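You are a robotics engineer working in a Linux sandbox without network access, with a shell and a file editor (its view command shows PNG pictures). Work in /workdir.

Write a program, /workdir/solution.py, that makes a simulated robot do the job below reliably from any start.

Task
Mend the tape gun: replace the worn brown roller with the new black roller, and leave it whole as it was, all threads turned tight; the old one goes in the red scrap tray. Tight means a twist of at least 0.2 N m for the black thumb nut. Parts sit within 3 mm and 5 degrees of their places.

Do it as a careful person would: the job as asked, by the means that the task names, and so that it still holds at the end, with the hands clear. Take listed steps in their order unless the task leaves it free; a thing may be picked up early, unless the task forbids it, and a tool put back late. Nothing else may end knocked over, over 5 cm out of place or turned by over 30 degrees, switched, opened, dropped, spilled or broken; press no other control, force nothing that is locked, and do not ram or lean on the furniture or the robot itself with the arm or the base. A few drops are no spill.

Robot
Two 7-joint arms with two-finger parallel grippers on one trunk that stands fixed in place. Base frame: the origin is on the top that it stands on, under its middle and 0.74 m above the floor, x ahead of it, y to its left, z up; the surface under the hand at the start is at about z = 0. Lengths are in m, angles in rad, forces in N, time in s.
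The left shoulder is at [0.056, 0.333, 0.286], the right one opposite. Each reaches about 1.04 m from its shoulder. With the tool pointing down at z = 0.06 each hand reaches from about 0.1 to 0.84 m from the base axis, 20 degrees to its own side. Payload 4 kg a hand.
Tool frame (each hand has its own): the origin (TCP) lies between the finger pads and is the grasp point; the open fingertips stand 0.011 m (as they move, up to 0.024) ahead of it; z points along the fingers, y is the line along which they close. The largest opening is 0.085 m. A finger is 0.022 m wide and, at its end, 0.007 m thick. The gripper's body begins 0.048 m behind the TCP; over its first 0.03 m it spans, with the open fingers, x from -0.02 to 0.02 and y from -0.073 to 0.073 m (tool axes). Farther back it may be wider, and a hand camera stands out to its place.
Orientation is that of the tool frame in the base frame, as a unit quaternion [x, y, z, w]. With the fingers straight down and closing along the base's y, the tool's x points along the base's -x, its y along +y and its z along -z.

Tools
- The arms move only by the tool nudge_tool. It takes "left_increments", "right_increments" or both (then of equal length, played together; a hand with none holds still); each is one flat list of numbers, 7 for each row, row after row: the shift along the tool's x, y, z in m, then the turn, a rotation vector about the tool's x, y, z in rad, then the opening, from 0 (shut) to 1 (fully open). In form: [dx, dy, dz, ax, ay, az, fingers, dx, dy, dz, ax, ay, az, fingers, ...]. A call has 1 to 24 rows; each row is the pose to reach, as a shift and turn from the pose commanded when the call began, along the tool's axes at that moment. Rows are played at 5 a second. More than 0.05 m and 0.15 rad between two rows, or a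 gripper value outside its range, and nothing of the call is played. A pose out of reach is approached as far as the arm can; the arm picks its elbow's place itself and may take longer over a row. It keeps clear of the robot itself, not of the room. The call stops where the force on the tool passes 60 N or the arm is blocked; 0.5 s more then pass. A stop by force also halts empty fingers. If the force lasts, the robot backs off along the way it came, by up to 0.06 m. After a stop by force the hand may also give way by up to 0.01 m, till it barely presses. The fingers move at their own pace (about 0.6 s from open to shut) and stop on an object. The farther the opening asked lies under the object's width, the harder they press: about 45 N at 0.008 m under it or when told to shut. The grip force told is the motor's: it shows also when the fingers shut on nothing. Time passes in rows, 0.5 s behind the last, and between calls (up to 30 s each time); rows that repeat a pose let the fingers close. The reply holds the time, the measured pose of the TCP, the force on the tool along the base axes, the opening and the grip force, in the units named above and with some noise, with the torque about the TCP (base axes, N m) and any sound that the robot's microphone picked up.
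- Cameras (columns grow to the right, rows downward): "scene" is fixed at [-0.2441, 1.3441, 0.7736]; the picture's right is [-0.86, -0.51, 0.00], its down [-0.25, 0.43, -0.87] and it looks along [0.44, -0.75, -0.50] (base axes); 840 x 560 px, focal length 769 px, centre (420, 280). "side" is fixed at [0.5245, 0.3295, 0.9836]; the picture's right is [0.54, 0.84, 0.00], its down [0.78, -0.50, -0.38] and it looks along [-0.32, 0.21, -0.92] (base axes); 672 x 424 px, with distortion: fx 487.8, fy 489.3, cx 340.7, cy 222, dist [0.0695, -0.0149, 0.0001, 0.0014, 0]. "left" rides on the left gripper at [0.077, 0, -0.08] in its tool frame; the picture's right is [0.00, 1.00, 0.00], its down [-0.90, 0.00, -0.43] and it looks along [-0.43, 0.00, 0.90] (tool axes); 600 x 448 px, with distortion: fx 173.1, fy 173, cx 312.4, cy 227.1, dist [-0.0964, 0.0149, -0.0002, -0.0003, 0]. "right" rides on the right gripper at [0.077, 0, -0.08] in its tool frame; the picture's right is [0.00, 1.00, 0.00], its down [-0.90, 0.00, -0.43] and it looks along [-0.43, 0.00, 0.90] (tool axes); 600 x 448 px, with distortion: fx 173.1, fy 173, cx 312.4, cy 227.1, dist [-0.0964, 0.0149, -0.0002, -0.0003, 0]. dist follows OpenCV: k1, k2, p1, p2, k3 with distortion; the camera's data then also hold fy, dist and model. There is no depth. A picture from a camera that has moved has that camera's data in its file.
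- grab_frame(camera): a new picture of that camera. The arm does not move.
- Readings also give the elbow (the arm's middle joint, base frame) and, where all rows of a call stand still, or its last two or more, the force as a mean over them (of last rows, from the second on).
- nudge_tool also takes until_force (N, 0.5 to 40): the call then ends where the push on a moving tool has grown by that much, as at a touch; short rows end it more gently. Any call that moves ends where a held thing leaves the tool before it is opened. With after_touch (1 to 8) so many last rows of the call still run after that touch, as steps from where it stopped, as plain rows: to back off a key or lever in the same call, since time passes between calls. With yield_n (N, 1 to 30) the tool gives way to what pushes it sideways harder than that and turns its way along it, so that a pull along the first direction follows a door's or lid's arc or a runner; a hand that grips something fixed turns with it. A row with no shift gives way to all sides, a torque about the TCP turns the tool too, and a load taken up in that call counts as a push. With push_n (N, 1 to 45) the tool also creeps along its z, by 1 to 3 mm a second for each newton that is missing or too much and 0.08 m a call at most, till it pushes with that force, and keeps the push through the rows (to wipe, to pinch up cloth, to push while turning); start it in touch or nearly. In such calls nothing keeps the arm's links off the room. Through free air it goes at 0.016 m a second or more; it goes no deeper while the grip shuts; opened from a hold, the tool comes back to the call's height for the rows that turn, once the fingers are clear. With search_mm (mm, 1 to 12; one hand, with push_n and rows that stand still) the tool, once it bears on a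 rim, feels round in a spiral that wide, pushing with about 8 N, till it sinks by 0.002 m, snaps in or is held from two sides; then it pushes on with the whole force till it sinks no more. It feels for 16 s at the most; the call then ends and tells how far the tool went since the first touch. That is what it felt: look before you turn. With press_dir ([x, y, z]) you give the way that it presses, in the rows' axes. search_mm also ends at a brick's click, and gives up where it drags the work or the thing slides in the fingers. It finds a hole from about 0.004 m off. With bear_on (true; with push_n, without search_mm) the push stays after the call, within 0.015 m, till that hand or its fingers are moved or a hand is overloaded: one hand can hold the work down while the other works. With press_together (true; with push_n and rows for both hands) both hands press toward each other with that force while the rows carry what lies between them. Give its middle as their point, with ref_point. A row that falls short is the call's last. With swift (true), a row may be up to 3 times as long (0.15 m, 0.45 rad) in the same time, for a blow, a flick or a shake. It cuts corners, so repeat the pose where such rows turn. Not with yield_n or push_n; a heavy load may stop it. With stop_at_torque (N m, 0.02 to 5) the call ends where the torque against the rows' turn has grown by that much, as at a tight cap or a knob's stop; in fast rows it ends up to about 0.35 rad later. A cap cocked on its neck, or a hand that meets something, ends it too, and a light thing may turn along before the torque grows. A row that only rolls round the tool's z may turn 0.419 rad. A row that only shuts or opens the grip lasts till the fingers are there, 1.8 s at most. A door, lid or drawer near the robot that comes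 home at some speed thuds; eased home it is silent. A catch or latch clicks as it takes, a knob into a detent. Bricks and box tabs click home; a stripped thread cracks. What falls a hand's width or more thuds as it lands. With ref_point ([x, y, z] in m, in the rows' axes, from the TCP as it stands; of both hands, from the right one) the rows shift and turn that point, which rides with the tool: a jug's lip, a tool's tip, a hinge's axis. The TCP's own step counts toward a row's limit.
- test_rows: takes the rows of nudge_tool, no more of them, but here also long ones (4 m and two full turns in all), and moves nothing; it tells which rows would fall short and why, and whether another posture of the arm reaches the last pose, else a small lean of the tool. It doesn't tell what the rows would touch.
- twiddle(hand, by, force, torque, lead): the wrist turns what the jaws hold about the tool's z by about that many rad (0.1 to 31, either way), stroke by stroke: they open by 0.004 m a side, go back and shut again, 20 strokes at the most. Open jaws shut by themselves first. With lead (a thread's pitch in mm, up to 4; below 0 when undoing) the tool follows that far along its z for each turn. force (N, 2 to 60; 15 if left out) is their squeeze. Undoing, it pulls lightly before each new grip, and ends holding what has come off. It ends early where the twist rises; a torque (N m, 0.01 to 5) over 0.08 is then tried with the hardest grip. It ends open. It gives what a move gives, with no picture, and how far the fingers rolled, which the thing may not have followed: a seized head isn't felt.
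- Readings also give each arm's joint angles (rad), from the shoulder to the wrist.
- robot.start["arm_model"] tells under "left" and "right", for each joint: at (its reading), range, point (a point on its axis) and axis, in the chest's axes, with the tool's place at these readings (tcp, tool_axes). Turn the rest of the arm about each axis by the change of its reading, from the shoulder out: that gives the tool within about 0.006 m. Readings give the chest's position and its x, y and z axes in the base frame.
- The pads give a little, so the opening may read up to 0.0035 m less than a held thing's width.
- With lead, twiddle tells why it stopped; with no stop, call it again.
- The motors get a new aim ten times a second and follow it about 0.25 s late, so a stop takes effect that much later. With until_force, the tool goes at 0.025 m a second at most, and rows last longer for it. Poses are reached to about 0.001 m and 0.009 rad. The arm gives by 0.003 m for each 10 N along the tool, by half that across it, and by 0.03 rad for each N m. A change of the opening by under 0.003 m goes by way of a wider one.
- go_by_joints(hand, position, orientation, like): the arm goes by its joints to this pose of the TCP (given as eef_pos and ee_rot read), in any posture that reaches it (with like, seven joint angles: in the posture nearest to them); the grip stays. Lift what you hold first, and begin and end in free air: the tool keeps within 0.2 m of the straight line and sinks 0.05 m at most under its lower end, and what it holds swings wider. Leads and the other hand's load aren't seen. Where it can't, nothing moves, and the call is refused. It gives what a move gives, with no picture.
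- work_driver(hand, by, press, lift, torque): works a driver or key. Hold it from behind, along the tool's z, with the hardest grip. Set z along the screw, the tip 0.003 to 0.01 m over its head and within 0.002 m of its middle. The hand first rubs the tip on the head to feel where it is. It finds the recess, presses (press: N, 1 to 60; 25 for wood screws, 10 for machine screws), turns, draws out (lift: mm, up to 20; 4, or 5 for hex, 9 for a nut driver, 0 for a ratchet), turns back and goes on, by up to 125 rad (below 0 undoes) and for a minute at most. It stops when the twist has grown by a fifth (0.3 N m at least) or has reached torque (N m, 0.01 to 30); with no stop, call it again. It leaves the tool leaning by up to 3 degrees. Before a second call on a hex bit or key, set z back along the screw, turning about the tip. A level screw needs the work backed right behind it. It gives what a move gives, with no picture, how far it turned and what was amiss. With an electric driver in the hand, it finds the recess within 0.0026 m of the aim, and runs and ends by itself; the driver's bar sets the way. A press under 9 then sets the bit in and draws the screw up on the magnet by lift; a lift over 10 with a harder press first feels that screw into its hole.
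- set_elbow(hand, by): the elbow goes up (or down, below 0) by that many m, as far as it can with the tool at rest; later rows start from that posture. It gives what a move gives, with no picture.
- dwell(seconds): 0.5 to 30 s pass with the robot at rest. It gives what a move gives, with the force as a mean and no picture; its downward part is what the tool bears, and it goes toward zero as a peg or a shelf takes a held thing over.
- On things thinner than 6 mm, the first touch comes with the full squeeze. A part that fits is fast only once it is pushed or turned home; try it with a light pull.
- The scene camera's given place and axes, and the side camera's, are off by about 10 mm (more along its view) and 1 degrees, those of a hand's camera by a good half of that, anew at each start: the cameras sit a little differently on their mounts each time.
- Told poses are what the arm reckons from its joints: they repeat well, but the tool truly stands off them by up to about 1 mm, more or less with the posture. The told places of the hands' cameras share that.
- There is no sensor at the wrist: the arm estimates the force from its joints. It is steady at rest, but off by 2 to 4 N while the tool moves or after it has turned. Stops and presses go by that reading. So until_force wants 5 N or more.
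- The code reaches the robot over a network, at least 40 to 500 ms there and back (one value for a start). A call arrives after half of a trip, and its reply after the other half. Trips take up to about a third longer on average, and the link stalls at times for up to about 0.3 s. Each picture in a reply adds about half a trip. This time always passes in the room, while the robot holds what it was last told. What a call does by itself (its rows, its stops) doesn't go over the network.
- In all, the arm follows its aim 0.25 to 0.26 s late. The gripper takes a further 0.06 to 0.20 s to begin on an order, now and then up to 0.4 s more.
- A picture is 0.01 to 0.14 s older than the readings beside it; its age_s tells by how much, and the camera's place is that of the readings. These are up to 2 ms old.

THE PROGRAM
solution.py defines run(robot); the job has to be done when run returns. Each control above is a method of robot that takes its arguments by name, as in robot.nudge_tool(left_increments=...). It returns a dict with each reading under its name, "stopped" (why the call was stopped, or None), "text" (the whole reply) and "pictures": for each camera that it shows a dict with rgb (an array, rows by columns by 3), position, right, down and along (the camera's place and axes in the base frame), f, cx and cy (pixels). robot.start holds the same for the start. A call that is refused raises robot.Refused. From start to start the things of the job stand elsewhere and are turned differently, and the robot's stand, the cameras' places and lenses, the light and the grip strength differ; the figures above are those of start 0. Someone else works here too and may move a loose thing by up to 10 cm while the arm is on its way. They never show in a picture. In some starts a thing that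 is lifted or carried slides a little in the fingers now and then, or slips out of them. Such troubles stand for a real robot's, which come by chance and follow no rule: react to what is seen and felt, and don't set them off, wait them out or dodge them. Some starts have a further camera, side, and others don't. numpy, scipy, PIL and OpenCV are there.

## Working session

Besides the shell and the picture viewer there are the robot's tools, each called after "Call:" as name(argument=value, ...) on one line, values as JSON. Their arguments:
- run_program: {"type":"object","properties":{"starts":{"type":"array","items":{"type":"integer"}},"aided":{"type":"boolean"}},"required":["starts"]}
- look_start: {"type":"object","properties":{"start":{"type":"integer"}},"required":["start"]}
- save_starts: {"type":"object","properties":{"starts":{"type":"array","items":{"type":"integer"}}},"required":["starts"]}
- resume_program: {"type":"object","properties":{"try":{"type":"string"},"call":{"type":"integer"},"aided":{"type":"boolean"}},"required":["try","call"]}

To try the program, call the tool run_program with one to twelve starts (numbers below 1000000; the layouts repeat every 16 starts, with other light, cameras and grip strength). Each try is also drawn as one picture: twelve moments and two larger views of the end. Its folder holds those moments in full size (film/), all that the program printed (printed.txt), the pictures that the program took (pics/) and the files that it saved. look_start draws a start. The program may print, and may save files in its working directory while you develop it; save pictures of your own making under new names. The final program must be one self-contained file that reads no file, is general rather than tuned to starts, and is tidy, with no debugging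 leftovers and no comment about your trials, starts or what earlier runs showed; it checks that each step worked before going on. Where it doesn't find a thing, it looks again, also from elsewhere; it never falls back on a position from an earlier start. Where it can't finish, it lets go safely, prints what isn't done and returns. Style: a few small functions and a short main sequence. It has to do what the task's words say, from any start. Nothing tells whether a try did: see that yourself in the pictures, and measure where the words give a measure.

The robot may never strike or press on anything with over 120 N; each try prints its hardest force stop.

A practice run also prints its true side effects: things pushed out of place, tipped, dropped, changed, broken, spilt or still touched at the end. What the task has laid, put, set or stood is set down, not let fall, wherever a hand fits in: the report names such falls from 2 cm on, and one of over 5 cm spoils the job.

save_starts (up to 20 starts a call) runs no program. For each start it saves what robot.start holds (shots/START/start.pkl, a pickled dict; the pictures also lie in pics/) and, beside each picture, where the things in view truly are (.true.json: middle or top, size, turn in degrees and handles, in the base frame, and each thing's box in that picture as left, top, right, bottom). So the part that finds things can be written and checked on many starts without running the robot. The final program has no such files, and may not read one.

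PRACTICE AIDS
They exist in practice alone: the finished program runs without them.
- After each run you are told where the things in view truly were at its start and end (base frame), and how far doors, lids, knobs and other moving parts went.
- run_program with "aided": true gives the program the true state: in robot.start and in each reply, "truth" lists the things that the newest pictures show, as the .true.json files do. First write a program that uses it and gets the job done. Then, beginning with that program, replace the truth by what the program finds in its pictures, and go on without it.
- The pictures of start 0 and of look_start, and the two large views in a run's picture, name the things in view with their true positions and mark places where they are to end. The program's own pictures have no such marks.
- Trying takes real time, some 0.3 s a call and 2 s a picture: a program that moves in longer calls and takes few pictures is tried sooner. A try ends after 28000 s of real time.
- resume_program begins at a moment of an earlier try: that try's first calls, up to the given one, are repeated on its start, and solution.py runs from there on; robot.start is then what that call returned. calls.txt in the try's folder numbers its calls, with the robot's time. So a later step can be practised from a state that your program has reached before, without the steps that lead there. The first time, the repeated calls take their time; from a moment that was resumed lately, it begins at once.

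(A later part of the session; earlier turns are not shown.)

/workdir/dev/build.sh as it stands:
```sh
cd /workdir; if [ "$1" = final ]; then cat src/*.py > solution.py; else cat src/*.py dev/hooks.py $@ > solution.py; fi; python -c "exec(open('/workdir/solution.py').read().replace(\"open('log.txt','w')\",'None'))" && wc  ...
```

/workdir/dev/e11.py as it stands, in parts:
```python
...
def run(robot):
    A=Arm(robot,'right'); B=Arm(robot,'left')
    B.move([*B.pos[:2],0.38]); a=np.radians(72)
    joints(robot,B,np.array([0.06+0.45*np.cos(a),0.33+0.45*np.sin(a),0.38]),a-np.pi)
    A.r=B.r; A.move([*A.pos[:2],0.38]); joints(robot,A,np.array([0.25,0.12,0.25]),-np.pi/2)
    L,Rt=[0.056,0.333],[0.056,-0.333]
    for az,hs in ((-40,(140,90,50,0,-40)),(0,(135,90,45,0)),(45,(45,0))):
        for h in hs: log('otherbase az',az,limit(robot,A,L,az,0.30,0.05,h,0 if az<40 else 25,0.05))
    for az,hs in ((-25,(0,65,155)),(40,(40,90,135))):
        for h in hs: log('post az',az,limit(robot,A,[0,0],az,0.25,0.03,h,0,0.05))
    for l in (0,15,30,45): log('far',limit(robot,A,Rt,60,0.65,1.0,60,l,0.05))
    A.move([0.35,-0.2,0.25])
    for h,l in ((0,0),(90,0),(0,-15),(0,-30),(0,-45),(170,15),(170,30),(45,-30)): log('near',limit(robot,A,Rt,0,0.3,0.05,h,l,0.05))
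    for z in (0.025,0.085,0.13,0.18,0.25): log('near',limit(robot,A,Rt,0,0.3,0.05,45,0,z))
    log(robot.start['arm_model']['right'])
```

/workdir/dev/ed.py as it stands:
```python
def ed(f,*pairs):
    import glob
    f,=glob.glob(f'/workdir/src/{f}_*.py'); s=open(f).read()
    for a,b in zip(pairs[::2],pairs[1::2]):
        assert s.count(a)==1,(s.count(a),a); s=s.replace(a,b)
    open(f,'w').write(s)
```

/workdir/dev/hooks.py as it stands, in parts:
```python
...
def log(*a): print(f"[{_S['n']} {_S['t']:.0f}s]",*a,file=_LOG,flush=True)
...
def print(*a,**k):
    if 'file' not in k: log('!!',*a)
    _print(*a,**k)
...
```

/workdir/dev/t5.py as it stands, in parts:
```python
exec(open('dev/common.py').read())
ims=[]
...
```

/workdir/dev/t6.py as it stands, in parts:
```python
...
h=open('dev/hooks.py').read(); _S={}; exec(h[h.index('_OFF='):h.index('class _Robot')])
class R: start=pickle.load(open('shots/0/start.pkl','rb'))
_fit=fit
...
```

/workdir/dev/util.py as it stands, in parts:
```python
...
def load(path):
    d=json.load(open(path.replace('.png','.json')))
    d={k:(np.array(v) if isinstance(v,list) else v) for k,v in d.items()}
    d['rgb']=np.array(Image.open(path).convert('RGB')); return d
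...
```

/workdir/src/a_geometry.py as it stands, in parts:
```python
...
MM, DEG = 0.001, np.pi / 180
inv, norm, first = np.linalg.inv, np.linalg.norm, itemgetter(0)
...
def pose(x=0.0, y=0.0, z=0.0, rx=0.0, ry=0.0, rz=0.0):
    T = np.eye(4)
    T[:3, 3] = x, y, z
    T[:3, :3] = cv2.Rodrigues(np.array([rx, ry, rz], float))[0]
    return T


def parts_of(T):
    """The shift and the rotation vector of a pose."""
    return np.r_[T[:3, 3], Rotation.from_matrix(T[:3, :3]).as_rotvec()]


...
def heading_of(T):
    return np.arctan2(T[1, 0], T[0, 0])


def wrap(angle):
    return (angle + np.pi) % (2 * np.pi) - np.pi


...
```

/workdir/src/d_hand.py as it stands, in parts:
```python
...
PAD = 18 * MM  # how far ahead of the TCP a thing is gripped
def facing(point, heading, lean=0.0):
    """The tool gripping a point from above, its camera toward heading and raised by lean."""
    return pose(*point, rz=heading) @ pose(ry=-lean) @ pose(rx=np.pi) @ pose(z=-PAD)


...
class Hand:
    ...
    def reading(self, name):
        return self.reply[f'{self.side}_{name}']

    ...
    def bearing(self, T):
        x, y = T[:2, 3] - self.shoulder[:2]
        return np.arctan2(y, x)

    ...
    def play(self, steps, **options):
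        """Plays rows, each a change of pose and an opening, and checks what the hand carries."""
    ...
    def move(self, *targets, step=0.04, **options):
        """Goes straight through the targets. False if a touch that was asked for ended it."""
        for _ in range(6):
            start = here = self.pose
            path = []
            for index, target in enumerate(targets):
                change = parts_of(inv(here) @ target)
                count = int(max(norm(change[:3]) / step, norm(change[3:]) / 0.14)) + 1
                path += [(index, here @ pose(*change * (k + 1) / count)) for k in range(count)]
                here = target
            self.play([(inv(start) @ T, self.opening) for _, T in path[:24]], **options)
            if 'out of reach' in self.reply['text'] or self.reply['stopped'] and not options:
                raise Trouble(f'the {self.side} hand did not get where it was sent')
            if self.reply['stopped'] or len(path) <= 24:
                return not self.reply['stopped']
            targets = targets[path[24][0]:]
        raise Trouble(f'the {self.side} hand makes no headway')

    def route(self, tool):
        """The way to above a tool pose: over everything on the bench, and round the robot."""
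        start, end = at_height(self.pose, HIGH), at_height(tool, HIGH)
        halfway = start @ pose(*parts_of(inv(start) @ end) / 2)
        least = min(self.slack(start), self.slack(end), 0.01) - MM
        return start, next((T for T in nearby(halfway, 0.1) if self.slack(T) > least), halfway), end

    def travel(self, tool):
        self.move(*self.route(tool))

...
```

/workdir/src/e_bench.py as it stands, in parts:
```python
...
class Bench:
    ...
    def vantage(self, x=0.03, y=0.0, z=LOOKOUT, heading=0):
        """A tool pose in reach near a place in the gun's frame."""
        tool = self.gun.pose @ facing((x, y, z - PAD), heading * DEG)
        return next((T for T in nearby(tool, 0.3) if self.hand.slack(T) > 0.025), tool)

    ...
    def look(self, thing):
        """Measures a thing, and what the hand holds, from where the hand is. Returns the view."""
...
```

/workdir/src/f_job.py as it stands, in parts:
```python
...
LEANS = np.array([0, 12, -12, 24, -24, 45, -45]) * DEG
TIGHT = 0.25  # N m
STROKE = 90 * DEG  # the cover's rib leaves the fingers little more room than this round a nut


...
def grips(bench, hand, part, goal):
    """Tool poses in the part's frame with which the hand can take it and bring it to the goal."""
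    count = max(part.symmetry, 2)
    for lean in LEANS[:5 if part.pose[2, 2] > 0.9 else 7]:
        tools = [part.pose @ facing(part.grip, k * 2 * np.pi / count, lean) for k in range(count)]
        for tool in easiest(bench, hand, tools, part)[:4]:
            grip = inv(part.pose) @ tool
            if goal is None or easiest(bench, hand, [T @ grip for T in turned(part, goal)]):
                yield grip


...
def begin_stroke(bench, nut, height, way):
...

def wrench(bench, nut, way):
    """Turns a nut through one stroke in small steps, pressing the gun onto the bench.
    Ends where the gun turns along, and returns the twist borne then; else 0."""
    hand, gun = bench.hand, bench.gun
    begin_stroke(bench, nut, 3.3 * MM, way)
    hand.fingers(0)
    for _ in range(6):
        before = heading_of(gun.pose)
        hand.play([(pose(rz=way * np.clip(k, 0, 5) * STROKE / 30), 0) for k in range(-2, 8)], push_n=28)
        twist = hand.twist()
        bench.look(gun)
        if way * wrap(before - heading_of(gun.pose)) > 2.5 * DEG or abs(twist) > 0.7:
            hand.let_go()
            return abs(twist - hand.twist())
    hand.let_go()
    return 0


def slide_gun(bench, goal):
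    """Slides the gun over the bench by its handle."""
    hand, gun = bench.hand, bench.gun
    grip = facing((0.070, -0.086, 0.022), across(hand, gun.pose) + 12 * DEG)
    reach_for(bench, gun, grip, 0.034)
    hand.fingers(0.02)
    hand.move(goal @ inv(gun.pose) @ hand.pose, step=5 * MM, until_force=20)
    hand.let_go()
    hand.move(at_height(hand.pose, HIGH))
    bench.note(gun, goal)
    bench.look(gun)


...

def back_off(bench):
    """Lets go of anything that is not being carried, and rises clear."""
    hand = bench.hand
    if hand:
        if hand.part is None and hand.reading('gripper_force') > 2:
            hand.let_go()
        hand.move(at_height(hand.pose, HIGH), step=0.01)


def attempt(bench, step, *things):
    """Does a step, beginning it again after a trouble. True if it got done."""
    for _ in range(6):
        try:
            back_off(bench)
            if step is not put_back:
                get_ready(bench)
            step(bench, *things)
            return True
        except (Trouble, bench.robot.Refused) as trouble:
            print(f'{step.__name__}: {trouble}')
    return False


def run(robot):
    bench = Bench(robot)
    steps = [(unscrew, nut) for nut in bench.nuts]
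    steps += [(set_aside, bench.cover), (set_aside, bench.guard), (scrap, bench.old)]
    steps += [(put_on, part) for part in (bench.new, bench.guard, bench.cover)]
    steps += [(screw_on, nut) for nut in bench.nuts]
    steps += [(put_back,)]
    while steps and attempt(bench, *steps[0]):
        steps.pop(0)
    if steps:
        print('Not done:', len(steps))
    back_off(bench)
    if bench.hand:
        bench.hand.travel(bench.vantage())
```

Call:
run_program(starts=[0,2,4,6,8,12], aided=true)

```text
start 0: the program ran to its end; ended at 632 s after 376 calls; force stops 0; side effects: none; picture: runs/017_start0/film.png
truly, at the start (base frame, m): orange tape gun middle [0.279, 0.484, 0.036], turned 6.0 degrees; new black roller middle [0.384, 0.752, 0.023], turned -38.0 degrees; blue guard middle [0.203, 0.511, 0.029], turned 6.0 degrees; orange side cover middle [0.209, 0.505, 0.063], turned 6.0 degrees; black thumb nut middle [0.215, 0.548, 0.065], turned 6.0 degrees; black thumb nut middle [0.225, 0.465, 0.065], turned 6.0 degrees; worn brown roller middle [0.194, 0.502, 0.027], turned 6.0 degrees; red scrap tray top [0.256, 0.27, 0.004], turned -102.0 degrees; green spares tray middle [0.245, 0.718, 0.011], turned -104.0 degrees; thermal printer middle [0.31, -0.075, 0.068], turned -90.0 degrees; red scrap tray middle [0.256, 0.27, 0.011], turned -102.0 degrees
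truly, at the end (base frame, m): orange tape gun middle [0.316, 0.51, 0.036], turned 19.0 degrees; new black roller middle [0.384, 0.752, 0.023], turned -38.0 degrees; blue guard middle [0.236, 0.52, 0.029], turned 19.0 degrees; orange side cover middle [0.243, 0.516, 0.063], turned 19.0 degrees; black thumb nut middle [0.156, 0.613, 0.007], turned 161.0 degrees; black thumb nut middle [0.085, 0.597, 0.007], turned -48.0 degrees; worn brown roller middle [0.229, 0.508, 0.027], turned 19.0 degrees; red scrap tray top [0.256, 0.27, 0.004], turned -102.0 degrees; small computer middle [0.295, -0.4, 0.036], turned -90.0 degrees; green spares tray middle [0.245, 0.718, 0.011], turned -104.0 degrees; thermal printer middle [0.31, -0.075, 0.068], turned -90.0 degrees; tape gun leaflet middle [0.576, 0.409, 0.133], turned -105.0 degrees; red scrap tray middle [0.256, 0.27, 0.011], turned -102.0 degrees; postal scale middle [0.3, -0.565, 0.04], turned -90.0 degrees
unscrew: the left hand did not get where it was sent
unscrew: the left hand did not get where it was sent
unscrew: the tape gun was not seen where it had been
unscrew: the left hand did not get where it was sent
set_aside: the fingers met something at the tape gun
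set_aside: the fingers met something at the tape gun
set_aside: the fingers met something at the tape gun
set_aside: the fingers met something at the tape gun
set_aside: the fingers met something at the tape gun
set_aside: the fingers met something at the tape gun
Not done: 9

start 2: the program ran to its end; ended at 269 s after 159 calls; force stops 0; side effects: none; picture: runs/017_start2/film.png
truly, at the start (base frame, m): orange tape gun middle [0.19, 0.078, 0.036], turned -5.0 degrees; new black roller middle [0.144, 0.261, 0.023], turned 107.0 degrees; blue guard middle [0.121, 0.119, 0.029], turned -5.0 degrees; orange side cover middle [0.125, 0.112, 0.063], turned -5.0 degrees; black thumb nut middle [0.14, 0.153, 0.065], turned -5.0 degrees; black thumb nut middle [0.133, 0.069, 0.065], turned -5.0 degrees; worn brown roller middle [0.11, 0.111, 0.027], turned -5.0 degrees; red scrap tray top [0.288, -0.172, 0.004], turned -88.0 degrees; tape gun leaflet middle [0.557, 0.091, 0.133], turned -84.0 degrees; red scrap tray middle [0.288, -0.172, 0.011], turned -88.0 degrees; green spares tray middle [0.264, 0.33, 0.011], turned -92.0 degrees
truly, at the end (base frame, m): orange tape gun middle [0.193, 0.065, 0.036], turned 8.0 degrees; new black roller middle [0.144, 0.261, 0.023], turned 107.0 degrees; blue guard middle [0.116, 0.09, 0.029], turned 9.0 degrees; orange side cover middle [0.123, 0.084, 0.063], turned 8.0 degrees; black thumb nut middle [0.127, 0.127, 0.067], turned -169.0 degrees; black thumb nut middle [0.139, 0.044, 0.065], turned 9.0 degrees; worn brown roller middle [0.107, 0.08, 0.027], turned 8.0 degrees; red scrap tray top [0.288, -0.172, 0.004], turned -88.0 degrees; green spares tray middle [0.264, 0.33, 0.011],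 turned -92.0 degrees; red scrap tray middle [0.288, -0.172, 0.011], turned -88.0 degrees
unscrew: the right hand did not get where it was sent
unscrew: the right hand did not get where it was sent
unscrew: the right hand did not get where it was sent
unscrew: the right hand did not get where it was sent
unscrew: the hand was stopped while it turned a thumb nut
unscrew: the tape gun was not seen where it had been
Not done: 11

start 4: the program ran to its end; ended at 264 s after 161 calls; force stops 0; side effects: none; picture: runs/017_start4/film.png
truly, at the start (base frame, m): orange tape gun middle [0.315, -0.115, 0.036], turned -10.0 degrees; new black roller middle [0.115, -0.055, 0.023], turned 86.0 degrees; blue guard middle [0.25, -0.067, 0.029], turned -10.0 degrees; orange side cover middle [0.254, -0.075, 0.063], turned -10.0 degrees; black thumb nut middle [0.272, -0.035, 0.065], turned -10.0 degrees; black thumb nut middle [0.257, -0.118, 0.065], turned -10.0 degrees; worn brown roller middle [0.239, -0.074, 0.027], turned -10.0 degrees; red scrap tray top [0.218, -0.354, 0.004], turned -63.0 degrees; tape gun leaflet middle [0.563, -0.115, 0.133], turned -86.0 degrees; thermal printer middle [0.31, -0.675, 0.068], turned -90.0 degrees; red scrap tray middle [0.218, -0.354, 0.011], turned -63.0 degrees
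truly, at the end (base frame, m): orange tape gun middle [0.305, -0.119, 0.036], turned -17.0 degrees; new black roller middle [0.115, -0.055, 0.023], turned 86.0 degrees; blue guard middle [0.246, -0.064, 0.029], turned -17.0 degrees; orange side cover middle [0.249, -0.071, 0.063], turned -17.0 degrees; black thumb nut middle [0.272, -0.034, 0.067], turned -124.0 degrees; black thumb nut middle [0.247, -0.115, 0.065], turned -17.0 degrees; worn brown roller middle [0.234, -0.069, 0.027], turned -17.0 degrees; red scrap tray top [0.218, -0.354, 0.004], turned -63.0 degrees; tape gun leaflet middle [0.563, -0.115, 0.133], turned -86.0 degrees; green spares tray middle [0.21, 0.092, 0.011], turned -83.0 degrees; red scrap tray middle [0.218, -0.354, 0.011], turned -63.0 degrees
unscrew: a thumb nut does not come loose
unscrew: the right hand did not get where it was sent
unscrew: the right hand did not get where it was sent
unscrew: the tape gun was not seen where it had been
unscrew: the right hand did not get where it was sent
unscrew: the right hand did not get where it was sent
Not done: 11

start 6: the program ran to its end; ended at 561 s after 345 calls; force stops 1, the hardest at 60 N; side effects: none; picture: runs/017_start6/film.png
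truly, at the start (base frame, m): orange tape gun middle [0.357, 0.168, 0.036], turned -37.0 degrees; new black roller middle [0.473, 0.466, 0.023], turned -71.0 degrees; blue guard middle [0.322, 0.24, 0.029], turned -37.0 degrees; orange side cover middle [0.322, 0.232, 0.063], turned -37.0 degrees; black thumb nut middle [0.356, 0.259, 0.065], turned -37.0 degrees; black thumb nut middle [0.305, 0.192, 0.065], turned -37.0 degrees; worn brown roller middle [0.309, 0.239, 0.027], turned -37.0 degrees; red scrap tray top [0.109, 0.095, 0.004], turned -159.0 degrees; tape gun leaflet middle [0.534, -0.021, 0.133], turned -134.0 degrees; green spares tray middle [0.508, 0.379, 0.011], turned -145.0 degrees; red scrap tray middle [0.109, 0.095, 0.011], turned -159.0 degrees
truly, at the end (base frame, m): orange tape gun middle [0.36, 0.162, 0.036], turned -29.0 degrees; new black roller middle [0.473, 0.466, 0.023], turned -71.0 degrees; blue guard middle [0.314, 0.228, 0.029], turned -29.0 degrees; orange side cover middle [0.315, 0.221, 0.063], turned -29.0 degrees; black thumb nut middle [0.381, 0.324, 0.007], turned 38.0 degrees; black thumb nut middle [0.305, 0.177, 0.067], turned 101.0 degrees; worn brown roller middle [0.301, 0.225, 0.027], turned -28.0 degrees; red scrap tray top [0.109, 0.095, 0.004], turned -159.0 degrees; tape gun leaflet middle [0.534, -0.021, 0.133], turned -134.0 degrees; green spares tray middle [0.508, 0.379, 0.011], turned -145.0 degrees; red scrap tray middle [0.109, 0.095, 0.011], turned -159.0 degrees
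unscrew: the left hand did not get where it was sent
unscrew: the left hand did not get where it was sent
unscrew: the left hand did not get where it was sent
unscrew: the left hand did not get where it was sent
unscrew: the left hand did not get where it was sent
unscrew: the left hand did not get where it was sent
unscrew: the left hand did not get where it was sent
unscrew: the left hand did not get where it was sent
unscrew: the left hand did not get where it was sent
unscrew: the left hand did not get where it was sent
Not done: 10

start 8: the program ran to its end; ended at 154 s after 102 calls; force stops 0; side effects: none; picture: runs/017_start8/film.png
truly, at the start (base frame, m): orange tape gun middle [0.247, 0.275, 0.036], turned 1.0 degrees; new black roller middle [0.268, 0.464, 0.027], turned 70.0 degrees; blue guard middle [0.174, 0.31, 0.029], turned 1.0 degrees; orange side cover middle [0.179, 0.303, 0.063], turned 1.0 degrees; black thumb nut middle [0.19, 0.346, 0.065], turned 1.0 degrees; black thumb nut middle [0.191, 0.262, 0.065], turned 1.0 degrees; worn brown roller middle [0.164, 0.301, 0.027], turned 1.0 degrees; red scrap tray top [0.214, 0.063, 0.004], turned -105.0 degrees; tape gun leaflet middle [0.575, 0.356, 0.133], turned -86.0 degrees; red scrap tray middle [0.214, 0.063, 0.011], turned -105.0 degrees; green spares tray middle [0.25, 0.492, 0.011], turned -105.0 degrees; thermal printer middle [0.31, -0.275, 0.068], turned -90.0 degrees
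truly, at the end (base frame, m): orange tape gun middle [0.268, 0.275, 0.036], turned -14.0 degrees; new black roller middle [0.268, 0.464, 0.027], turned 70.0 degrees; blue guard middle [0.207, 0.327, 0.029], turned -14.0 degrees; orange side cover middle [0.209, 0.319, 0.063], turned -13.0 degrees; black thumb nut middle [0.23, 0.358, 0.066], turned 59.0 degrees; black thumb nut middle [0.211, 0.276, 0.065], turned -13.0 degrees; worn brown roller middle [0.195, 0.321, 0.027], turned -14.0 degrees; red scrap tray top [0.214, 0.063, 0.004], turned -105.0 degrees; red scrap tray middle [0.214, 0.063, 0.011], turned -105.0 degrees; green spares tray middle [0.25, 0.492, 0.011], turned -105.0 degrees; tape gun leaflet middle [0.575, 0.356, 0.133], turned -86.0 degrees
unscrew: the right hand did not get where it was sent
unscrew: the right hand did not get where it was sent
unscrew: the tape gun cannot be brought within reach
unscrew: the tape gun cannot be brought within reach
unscrew: the tape gun cannot be brought within reach
unscrew: the tape gun cannot be brought within reach
Not done: 11

start 12: the program crashed; ended at 493 s after 243 calls; force stops 0; side effects: none; picture: runs/017_start12/film.png
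truly, at the start (base frame, m): orange tape gun middle [0.312, 0.211, 0.036], turned -52.0 degrees; new black roller middle [0.334, 0.397, 0.023], turned 65.0 degrees; blue guard middle [0.296, 0.289, 0.029], turned -52.0 degrees; orange side cover middle [0.294, 0.281, 0.063], turned -52.0 degrees; black thumb nut middle [0.334, 0.298, 0.065], turned -52.0 degrees; black thumb nut middle [0.268, 0.247, 0.065], turned -52.0 degrees; worn brown roller middle [0.283, 0.292, 0.027], turned -52.0 degrees; red scrap tray top [0.138, 0.087, 0.004], turned -111.0 degrees; tape gun leaflet middle [0.566, 0.051, 0.133], turned -153.0 degrees; green spares tray middle [0.478, 0.371, 0.011], turned -151.0 degrees; red scrap tray middle [0.138, 0.087, 0.011], turned -111.0 degrees
truly, at the end (base frame, m): orange tape gun middle [0.322, 0.215, 0.036], turned -48.0 degrees; new black roller middle [0.334, 0.397, 0.023], turned 65.0 degrees; blue guard middle [0.3, 0.292, 0.029], turned -48.0 degrees; orange side cover middle [0.298, 0.285, 0.063], turned -48.0 degrees; black thumb nut middle [0.212, 0.197, 0.007], turned 65.0 degrees; black thumb nut middle [0.245, 0.068, 0.007], turned -116.0 degrees; worn brown roller middle [0.286, 0.294, 0.027], turned -46.0 degrees; red scrap tray top [0.138, 0.087, 0.004], turned -111.0 degrees; red scrap tray middle [0.138, 0.087, 0.011], turned -111.0 degrees; green spares tray middle [0.478, 0.371, 0.011], turned -151.0 degrees; tape gun leaflet middle [0.566, 0.051, 0.133], turned -153.0 degrees
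unscrew: the right hand did not get where it was sent
set_aside: the fingers met something at the tape gun
set_aside: the right hand did not get where it was sent
set_aside: the right hand did not get where it was sent
set_aside: the right hand did not get where it was sent
set_aside: the right hand did not get where it was sent
set_aside: the right hand did not get where it was sent
Not done: 9
Traceback (most recent call last):
  File "solution.py", line 1121, in run
    try: _run(_Robot(robot)); log('END',f'rt {_t.time()-_T0:.0f}')
         ~~~~^^^^^^^^^^^^^^^
  File "solution.py", line 1056, in run
    bench.hand.travel(bench.vantage())
    ~~~~~~~~~~~~~~~~~^^^^^^^^^^^^^^^^^
  File "solution.py", line 496, in travel
    self.move(*self.route(tool))
    ~~~~~~~~~^^^^^^^^^^^^^^^^^^^
  File "solution.py", line 482, in move
    raise Trouble(f'the {self.side} hand did not get where it was sent')
<run_path>.Trouble: the right hand did not get where it was sent
```

```bash
cd /workdir; grep -v "fit \|MOVED" runs/017_start4/log.txt | cut -c1-230 | head -22; echo; grep -A9 "STEP set_aside side" runs/017_start12/log.txt | cut -c1-330;  grep -A5 "STEP set_aside side" runs/017_start0/log.txt | cut -c1-200
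```

```text
[0 0s] STEP unscrew thumb nut rt 0
[4 0s]  USE right (276.9 -54.3 0.0) -15.0d tilt 0.0 err (8.6 18.1 0.0) true -10d 0
[39 77s]    call {'push_n': 28} (273.6 -33.3 85.0) F [-2.8, -4.0, 25.9] T -0.19 w 0.0258 39.2  
[41 80s]    call {'push_n': 28} (273.6 -32.4 82.7) F [-2.1, -2.4, 30.3] T -0.06 w 0.0255 39.8  
[43 83s]    call {'push_n': 28} (273.2 -31.9 82.6) F [-2.4, -3.2, 29.2] T -0.18 w 0.0255 39.6  
[45 86s]    call {'push_n': 28} (273.0 -31.3 82.6) F [-1.2, -1.6, 25.9] T -0.15 w 0.0255 39.6  
[47 89s]    call {'push_n': 28} (272.5 -31.3 82.5) F [-1.6, -3.0, 28.4] T -0.23 w 0.0255 40.1  
[49 92s]    call {'push_n': 28} (272.8 -30.8 82.5) F [0.3, -2.6, 27.4] T -0.19 w 0.0255 40.1  
[51 94s]   WRENCH (-1,) 0.18 (275.0 -33.1 59.0) -5.8d tilt 0.0 err (1.0 0.9 -0.5) true 76d 0
[51 94s] !! unscrew: a thumb nut does not come loose
[61 109s]    call {'push_n': 28} (274.7 -33.5 84.2) F [-0.3, -3.8, 26.5] T 0.17 w 0.0239 40.0  
[63 112s]    call {'push_n': 28} (274.8 -33.3 83.0) F [0.5, -3.8, 26.4] T 0.08 w 0.0239 39.6  
[65 115s]    call {'push_n': 28} (274.9 -33.1 82.6) F [0.4, -4.4, 25.5] T 0.06 w 0.0239 39.8  
[67 118s]    call {'push_n': 28} (274.9 -32.9 82.6) F [3.0, -4.6, 28.7] T -0.07 w 0.0239 39.5  
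[69 121s]    call {'push_n': 28} (274.8 -32.9 82.6) F [1.6, -3.5, 29.8] T 0.06 w 0.0239 39.7  
[71 124s]    call {'push_n': 28} (274.5 -32.6 82.6) F [4.3, -4.3, 28.8] T 0.03 w 0.0239 40.0  
[73 126s]   WRENCH (-1,) 0 (275.3 -32.6 59.0) -5.5d tilt 0.0 err (1.3 0.4 -0.5) true 151d 0
[74 128s]    call {} (275.0 -32.7 82.3) F [2.6, -1.0, 2.0] T 0.06 w 0.0304 0.0 STOP ['stopped in row 8 (right hand): the held thing left the tool; the commanded pose is now the measured one']
[74 128s] !! unscrew: the right hand did not get where it was sent
[84 142s]    call {'push_n': 28} (274.0 -33.6 86.5) F [-3.2, -4.6, 27.3] T -0.19 w 0.0239 39.6  
[86 145s]    call {'push_n': 28} (274.1 -33.0 85.4) F [-0.6, -2.3, 25.5] T -0.09 w 0.0239 40.4  
[88 148s]    call {'push_n': 28} (274.3 -32.8 84.7) F [-1.2, -5.4, 29.0] T -0.07 w 0.0239 39.4  

[220 460s] STEP set_aside side cover rt 912
[227 473s]   p74 fit tape gun xyc 0.90 (306.1 275.7 0.0) -48.0d tilt 0.0 err (0.1 -0.5 0.0) true -48d 0 
[229 474s]   p75 fit tape gun xyc 0.85 (306.2 276.1 0.0) -48.2d tilt 0.0 err (-0.1 -0.1 0.0) true -48d 0 
[231 477s]    call {'until_force': 8} (305.9 275.9 94.4) F [-0.5, -1.5, 0.6] T -0.12 w 0.0192 0.9 STOP 
[231 477s] !! set_aside: the fingers met something at the tape gun
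[233 484s]    call {} (312.7 228.3 286.8) F [0.1, 0.0, 0.1] T 0.03 w 0.0192 0.0  ['right hand out of reach, approached as far as the arm can: row 20 (row 20: joint 6, 7 at its end (1 is at the shoulder); short by 0.006 m and 0.105 rad)']
[233 484s] !! set_aside: the right hand did not get where it was sent
[235 486s]    call {} (312.2 227.4 286.9) F [0.1, -0.3, -0.5] T 0.11 w 0.0192 0.1  ['right hand out of reach, approached as far as the arm can: row 2 (row 2: joint 6, 7 at its end (1 is at the shoulder); short by 0.007 m and 0.122 rad)']
[235 486s] !! set_aside: the right hand did not get where it was sent
[237 488s]    call {} (311.1 226.5 287.1) F [0.2, 0.4, -0.2] T 0.01 w 0.0192 0.0  ['right hand out of reach, approached as far as the arm can: row 2 (row 2: joint 6, 7 at its end (1 is at the shoulder); short by 0.007 m and 0.122 rad)']
[314 564s] STEP set_aside side cover rt 1165
[320 572s]   p106 fit tape gun xyc 1.00 (253.0 518.9 0.0) 18.7d tilt 0.0 err (-0.5 -0.7 0.0) true 19d 0 
[322 573s]   p107 fit tape gun xyc 1.00 (252.8 518.7 0.0) 18.7d tilt 0.0 err (-0.7 -0.9 0.0) true 19d 0 
[324 576s]    call {'until_force': 8} (252.7 519.5 94.8) F [-1.4, -0.4, -0.3] T 0.02 w 0.0192 0.1 STOP 
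[324 576s] !! set_aside: the fingers met something at the tape gun
[330 582s]   p109 fit tape gun xyc 1.00 (253.2 518.8 0.0) 18.7d tilt 0.0 err (-0.4 -0.8 0.0) true 19d 0 
```

```bash
cd /workdir
python - <<'E'
import pickle
s=pickle.load(open('shots/0/start.pkl','rb'))
m=s['arm_model']['right']; print([j['range'] for j in (m['joints'] if 'joints' in m else m)])
exec(open('dev/ed.py').read())
ed('d','''        halfway = start @ pose(*parts_of(inv(start) @ end) / 2)
''','''        middle = (start + end) / 2
        roll = np.mean([wrap(heading_of(T) - self.bearing(T)) for T in (start, end)])
        halfway = facing(middle[:3, 3] - [0, 0, PAD], self.bearing(middle) + roll, middle[2, 0])
''',
'''            if 'out of reach' in self.reply['text'] or self.reply['stopped'] and not options:
''','''            if 'left the tool' in self.reply['text']:
                continue
            if 'out of reach' in self.reply['text'] or self.reply['stopped'] and not options:
''')
ed('f',"facing(part.grip, k * 2 * np.pi / count, lean)","facing(part.grip, part.turn + k * 2 * np.pi / count, lean)")
s=open('src/f_job.py').read()
a=s.index('def wrench'); b=s.index('def slide_gun')
s=s[:a]+'''def wrench(bench, nut, way):
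    """Turns a nut through one stroke in small steps, pressing the gun onto the bench by the arm's give.
    Ends where the gun turns along, and returns the twist borne then; else 0."""
    hand, gun = bench.hand, bench.gun
    begin_stroke(bench, nut, 3.3 * MM, way)
    for _ in range(5):
        before = heading_of(gun.pose)
        hand.play([(pose(z=min(k, 3) * PRESS / 3, rz=way * np.clip(k - 4, 0, 5) * STROKE / 25), 0) for k in range(13)])
        twist = hand.twist()
        log('  PRESS', hand.pose[2, 3], hand.reading('contact_force'), twist, hand.reading('gripper_force'))
        hand.play([(pose(z=-PRESS * share), opening) for share, opening in
                   ((0.7, 0), (0.85, 0), (1, 0.031), (1, 0.031), (1, 0.031), (1, 0.031))])
        twist = way * (twist - hand.twist())
        bench.look(gun)
        log('  TWIST', hand.pose[2, 3], round(twist, 2), round(wrap(before - heading_of(gun.pose)) / DEG, 1))
        if way * wrap(before - heading_of(gun.pose)) > 3 * DEG or twist > 2 * TIGHT:
            return twist
    return 0


'''+s[b:]
s=s.replace("TIGHT = 0.25  # N m\n","TIGHT = 0.25  # N m\nPRESS = 8.5 * MM  # the arm gives by this much under about 20 N\n")
open('src/f_job.py','w').write(s)
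E
sh dev/build.sh
```

```text
1122 solution.pyTraceback (most recent call last):
  File "<stdin>", line 3, in <module>
TypeError: string indices must be integers, not 'str'
```

```bash
cd /workdir && python - <<'E'
import pickle
s=pickle.load(open('shots/0/start.pkl','rb'))
m=s['arm_model']['right']; print(m['range'] if 'range' in m else m)
exec(open('dev/ed.py').read())
ed('d','''        halfway = start @ pose(*parts_of(inv(start) @ end) / 2)
''','''        middle = (start + end) / 2
        roll = np.mean([wrap(heading_of(T) - self.bearing(T)) for T in (start, end)])
        halfway = facing(middle[:3, 3] - [0, 0, PAD], self.bearing(middle) + roll, middle[2, 0])
''',
'''            if 'out of reach' in self.reply['text'] or self.reply['stopped'] and not options:
''','''            if 'left the tool' in self.reply['text']:
                continue
            if 'out of reach' in self.reply['text'] or self.reply['stopped'] and not options:
''')
ed('f',"facing(part.grip, k * 2 * np.pi / count, lean)","facing(part.grip, part.turn + k * 2 * np.pi / count, lean)")
s=open('src/f_job.py').read()
a=s.index('def wrench'); b=s.index('def slide_gun')
s=s[:a]+'''def wrench(bench, nut, way):
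    """Turns a nut through one stroke in small steps, pressing the gun onto the bench by the arm's give.
    Ends where the gun turns along, and returns the twist borne then; else 0."""
    hand, gun = bench.hand, bench.gun
    begin_stroke(bench, nut, 3.3 * MM, way)
    turn = [(pose(z=min(k, 3) * PRESS / 3, rz=way * np.clip(k - 4, 0, 5) * STROKE / 25), 0) for k in range(13)]
    release = [(pose(z=-0.85 * PRESS), 0)] * 3 + [(pose(z=-share * PRESS), hand.opening) for share in (0.85, 1, 1, 1)]
    for _ in range(5):
        before = heading_of(gun.pose)
        hand.play(turn)
        twist = hand.twist()
        log('  PRESS', hand.pose[2, 3], hand.reading('contact_force'), twist, hand.reading('gripper_force'))
        hand.play(release)
        twist = way * (twist - hand.twist())
        bench.look(gun)
        log('  TWIST', hand.pose[2, 3], round(twist, 2), round(wrap(before - heading_of(gun.pose)) / DEG, 1))
        if way * wrap(before - heading_of(gun.pose)) > 3 * DEG or twist > 2 * TIGHT:
            return twist
    return 0


'''+s[b:]
s=s.replace("TIGHT = 0.25  # N m\n","TIGHT = 0.25  # N m\nPRESS = 8.5 * MM  # the arm gives by this much under about 20 N\n")
open('src/f_job.py','w').write(s)
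exec(open('dev/common.py').read())
print(facing((0,0,0),0.3,0.2)[2,0], heading_of(facing((0,0,0),0.3,0.2)))
E
sh dev/build.sh
```

```text
[[-3.05433, 3.05433], [-2.19911, 2.19911], [-3.05433, 3.05433], [0.03491, 2.53073], [-3.05433, 3.05433], [-2.04204, 2.04204], [-3.05433, 3.05433]]
0.19866933079506122 0.3
1130 solution.py
```

```bash
cd /workdir && python - <<'E'
exec(open('dev/ed.py').read())
ed('f','''    back_off(bench)
    if bench.hand:
        bench.hand.travel(bench.vantage())
''','''    if bench.hand:
        attempt(bench, withdraw)
''','''def attempt(''','''def withdraw(bench):
    bench.hand.travel(bench.vantage())


def attempt(''','if step is not put_back:','if step not in (put_back, withdraw):')
E
sh dev/build.sh
```

```text
1133 solution.py
```

Call:
run_program(starts=[0,2,4,8], aided=true)

```text
start 0: the program ran to its end; ended at 1124 s after 625 calls; force stops 0; side effects: none; picture: runs/018_start0/film.png
truly, at the start (base frame, m): orange tape gun middle [0.279, 0.484, 0.036], turned 6.0 degrees; new black roller middle [0.384, 0.752, 0.023], turned -38.0 degrees; blue guard middle [0.203, 0.511, 0.029], turned 6.0 degrees; orange side cover middle [0.209, 0.505, 0.063], turned 6.0 degrees; black thumb nut middle [0.215, 0.548, 0.065], turned 6.0 degrees; black thumb nut middle [0.225, 0.465, 0.065], turned 6.0 degrees; worn brown roller middle [0.194, 0.502, 0.027], turned 6.0 degrees; red scrap tray top [0.256, 0.27, 0.004], turned -102.0 degrees; green spares tray middle [0.245, 0.718, 0.011], turned -104.0 degrees; thermal printer middle [0.31, -0.075, 0.068], turned -90.0 degrees; red scrap tray middle [0.256, 0.27, 0.011], turned -102.0 degrees
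truly, at the end (base frame, m): orange tape gun middle [0.161, 0.548, 0.036], turned -118.0 degrees; new black roller middle [0.224, 0.608, 0.027], turned -128.0 degrees; blue guard middle [0.226, 0.595, 0.029], turned -118.0 degrees; orange side cover middle [0.218, 0.594, 0.063], turned -119.0 degrees; black thumb nut middle [0.251, 0.564, 0.065], turned 177.0 degrees; black thumb nut middle [0.349, 0.677, 0.007], turned -176.0 degrees; worn brown roller middle [0.256, 0.271, 0.027], turned -25.0 degrees; red scrap tray top [0.256, 0.27, 0.004], turned -102.0 degrees; green spares tray middle [0.245, 0.718, 0.011], turned -104.0 degrees; small computer middle [0.295, -0.4, 0.036], turned -90.0 degrees; thermal printer middle [0.31, -0.075, 0.068], turned -90.0 degrees; red scrap tray middle [0.256, 0.27, 0.011], turned -102.0 degrees; postal scale middle [0.3, -0.565, 0.04], turned -90.0 degrees
screw_on: the tape gun was not seen where it had been
screw_on: the tape gun was not seen where it had been
screw_on: the tape gun was not seen where it had been
screw_on: the tape gun was not seen where it had been
screw_on: the tape gun was not seen where it had been
screw_on: the tape gun was not seen where it had been
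Not done: 3

start 2: the program ran to its end; ended at 1319 s after 672 calls; force stops 0; side effects: none; picture: runs/018_start2/film.png
truly, at the start (base frame, m): orange tape gun middle [0.19, 0.078, 0.036], turned -5.0 degrees; new black roller middle [0.144, 0.261, 0.023], turned 107.0 degrees; blue guard middle [0.121, 0.119, 0.029], turned -5.0 degrees; orange side cover middle [0.125, 0.112, 0.063], turned -5.0 degrees; black thumb nut middle [0.14, 0.153, 0.065], turned -5.0 degrees; black thumb nut middle [0.133, 0.069, 0.065], turned -5.0 degrees; worn brown roller middle [0.11, 0.111, 0.027], turned -5.0 degrees; red scrap tray top [0.288, -0.172, 0.004], turned -88.0 degrees; tape gun leaflet middle [0.557, 0.091, 0.133], turned -84.0 degrees; red scrap tray middle [0.288, -0.172, 0.011], turned -88.0 degrees; green spares tray middle [0.264, 0.33, 0.011], turned -92.0 degrees
truly, at the end (base frame, m): orange tape gun middle [0.19, 0.078, 0.036], turned -6.0 degrees; new black roller middle [0.111, 0.113, 0.027], turned 146.0 degrees; blue guard middle [0.123, 0.121, 0.029], turned -6.0 degrees; orange side cover middle [0.126, 0.113, 0.063], turned -6.0 degrees; black thumb nut middle [0.142, 0.155, 0.065], turned -171.0 degrees; black thumb nut middle [0.133, 0.071, 0.065], turned 102.0 degrees; worn brown roller middle [0.29, -0.172, 0.027], turned -28.0 degrees; red scrap tray top [0.288, -0.172, 0.004], turned -88.0 degrees; green spares tray middle [0.264, 0.33, 0.011], turned -92.0 degrees; red scrap tray middle [0.288, -0.172, 0.011], turned -88.0 degrees
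screw_on: the tape gun was not seen where it had been
screw_on: the tape gun was not seen where it had been

start 4: the program ran to its end; ended at 734 s after 415 calls; force stops 0; side effects: none; picture: runs/018_start4/film.png
truly, at the start (base frame, m): orange tape gun middle [0.315, -0.115, 0.036], turned -10.0 degrees; new black roller middle [0.115, -0.055, 0.023], turned 86.0 degrees; blue guard middle [0.25, -0.067, 0.029], turned -10.0 degrees; orange side cover middle [0.254, -0.075, 0.063], turned -10.0 degrees; black thumb nut middle [0.272, -0.035, 0.065], turned -10.0 degrees; black thumb nut middle [0.257, -0.118, 0.065], turned -10.0 degrees; worn brown roller middle [0.239, -0.074, 0.027], turned -10.0 degrees; red scrap tray top [0.218, -0.354, 0.004], turned -63.0 degrees; tape gun leaflet middle [0.563, -0.115, 0.133], turned -86.0 degrees; thermal printer middle [0.31, -0.675, 0.068], turned -90.0 degrees; red scrap tray middle [0.218, -0.354, 0.011], turned -63.0 degrees
truly, at the end (base frame, m): orange tape gun middle [0.321, -0.102, 0.036], turned 2.0 degrees; new black roller middle [0.115, -0.055, 0.023], turned 86.0 degrees; blue guard middle [0.067, 0.107, 0.025], turned 2.0 degrees; orange side cover middle [0.34, 0.149, 0.008], turned 2.0 degrees; black thumb nut middle [0.323, 0.052, 0.007], turned -29.0 degrees; black thumb nut middle [0.315, -0.267, 0.007], turned -19.0 degrees; worn brown roller middle [0.218, -0.355, 0.027], turned -123.0 degrees; red scrap tray top [0.218, -0.354, 0.004], turned -63.0 degrees; tape gun leaflet middle [0.563, -0.115, 0.133], turned -86.0 degrees; green spares tray middle [0.21, 0.092, 0.011], turned -83.0 degrees; red scrap tray middle [0.218, -0.354, 0.011], turned -63.0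 degrees
scrap: the worn roller is nowhere to be seen
scrap: the worn roller is nowhere to be seen
scrap: the worn roller is nowhere to be seen
scrap: the worn roller is nowhere to be seen
scrap: the worn roller is nowhere to be seen
scrap: the worn roller is nowhere to be seen
Not done: 7

start 8: the program ran to its end; ended at 1005 s after 564 calls; force stops 0; side effects: none; picture: runs/018_start8/film.png
truly, at the start (base frame, m): orange tape gun middle [0.247, 0.275, 0.036], turned 1.0 degrees; new black roller middle [0.268, 0.464, 0.027], turned 70.0 degrees; blue guard middle [0.174, 0.31, 0.029], turned 1.0 degrees; orange side cover middle [0.179, 0.303, 0.063], turned 1.0 degrees; black thumb nut middle [0.19, 0.346, 0.065], turned 1.0 degrees; black thumb nut middle [0.191, 0.262, 0.065], turned 1.0 degrees; worn brown roller middle [0.164, 0.301, 0.027], turned 1.0 degrees; red scrap tray top [0.214, 0.063, 0.004], turned -105.0 degrees; tape gun leaflet middle [0.575, 0.356, 0.133], turned -86.0 degrees; red scrap tray middle [0.214, 0.063, 0.011], turned -105.0 degrees; green spares tray middle [0.25, 0.492, 0.011], turned -105.0 degrees; thermal printer middle [0.31, -0.275, 0.068], turned -90.0 degrees
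truly, at the end (base frame, m): orange tape gun middle [0.247, 0.264, 0.036], turned -22.0 degrees; new black roller middle [0.181, 0.32, 0.027], turned 79.0 degrees; blue guard middle [0.194, 0.324, 0.029], turned -22.0 degrees; orange side cover middle [0.195, 0.316, 0.063], turned -23.0 degrees; black thumb nut middle [0.222, 0.351, 0.065], turned -179.0 degrees; black thumb nut middle [0.381, 0.237, 0.007], turned -17.0 degrees; worn brown roller middle [0.214, 0.066, 0.027], turned 0.0 degrees; red scrap tray top [0.214, 0.063, 0.004], turned -105.0 degrees; red scrap tray middle [0.214, 0.063, 0.011], turned -105.0 degrees; green spares tray middle [0.25, 0.492, 0.011], turned -105.0 degrees; tape gun leaflet middle [0.575, 0.356, 0.133], turned -86.0 degrees
screw_on: the tape gun was not seen where it had been
screw_on: the tape gun cannot be brought within reach
screw_on: the tape gun cannot be brought within reach
screw_on: the tape gun cannot be brought within reach
screw_on: the tape gun cannot be brought within reach
screw_on: the tape gun cannot be brought within reach
Not done: 3
```

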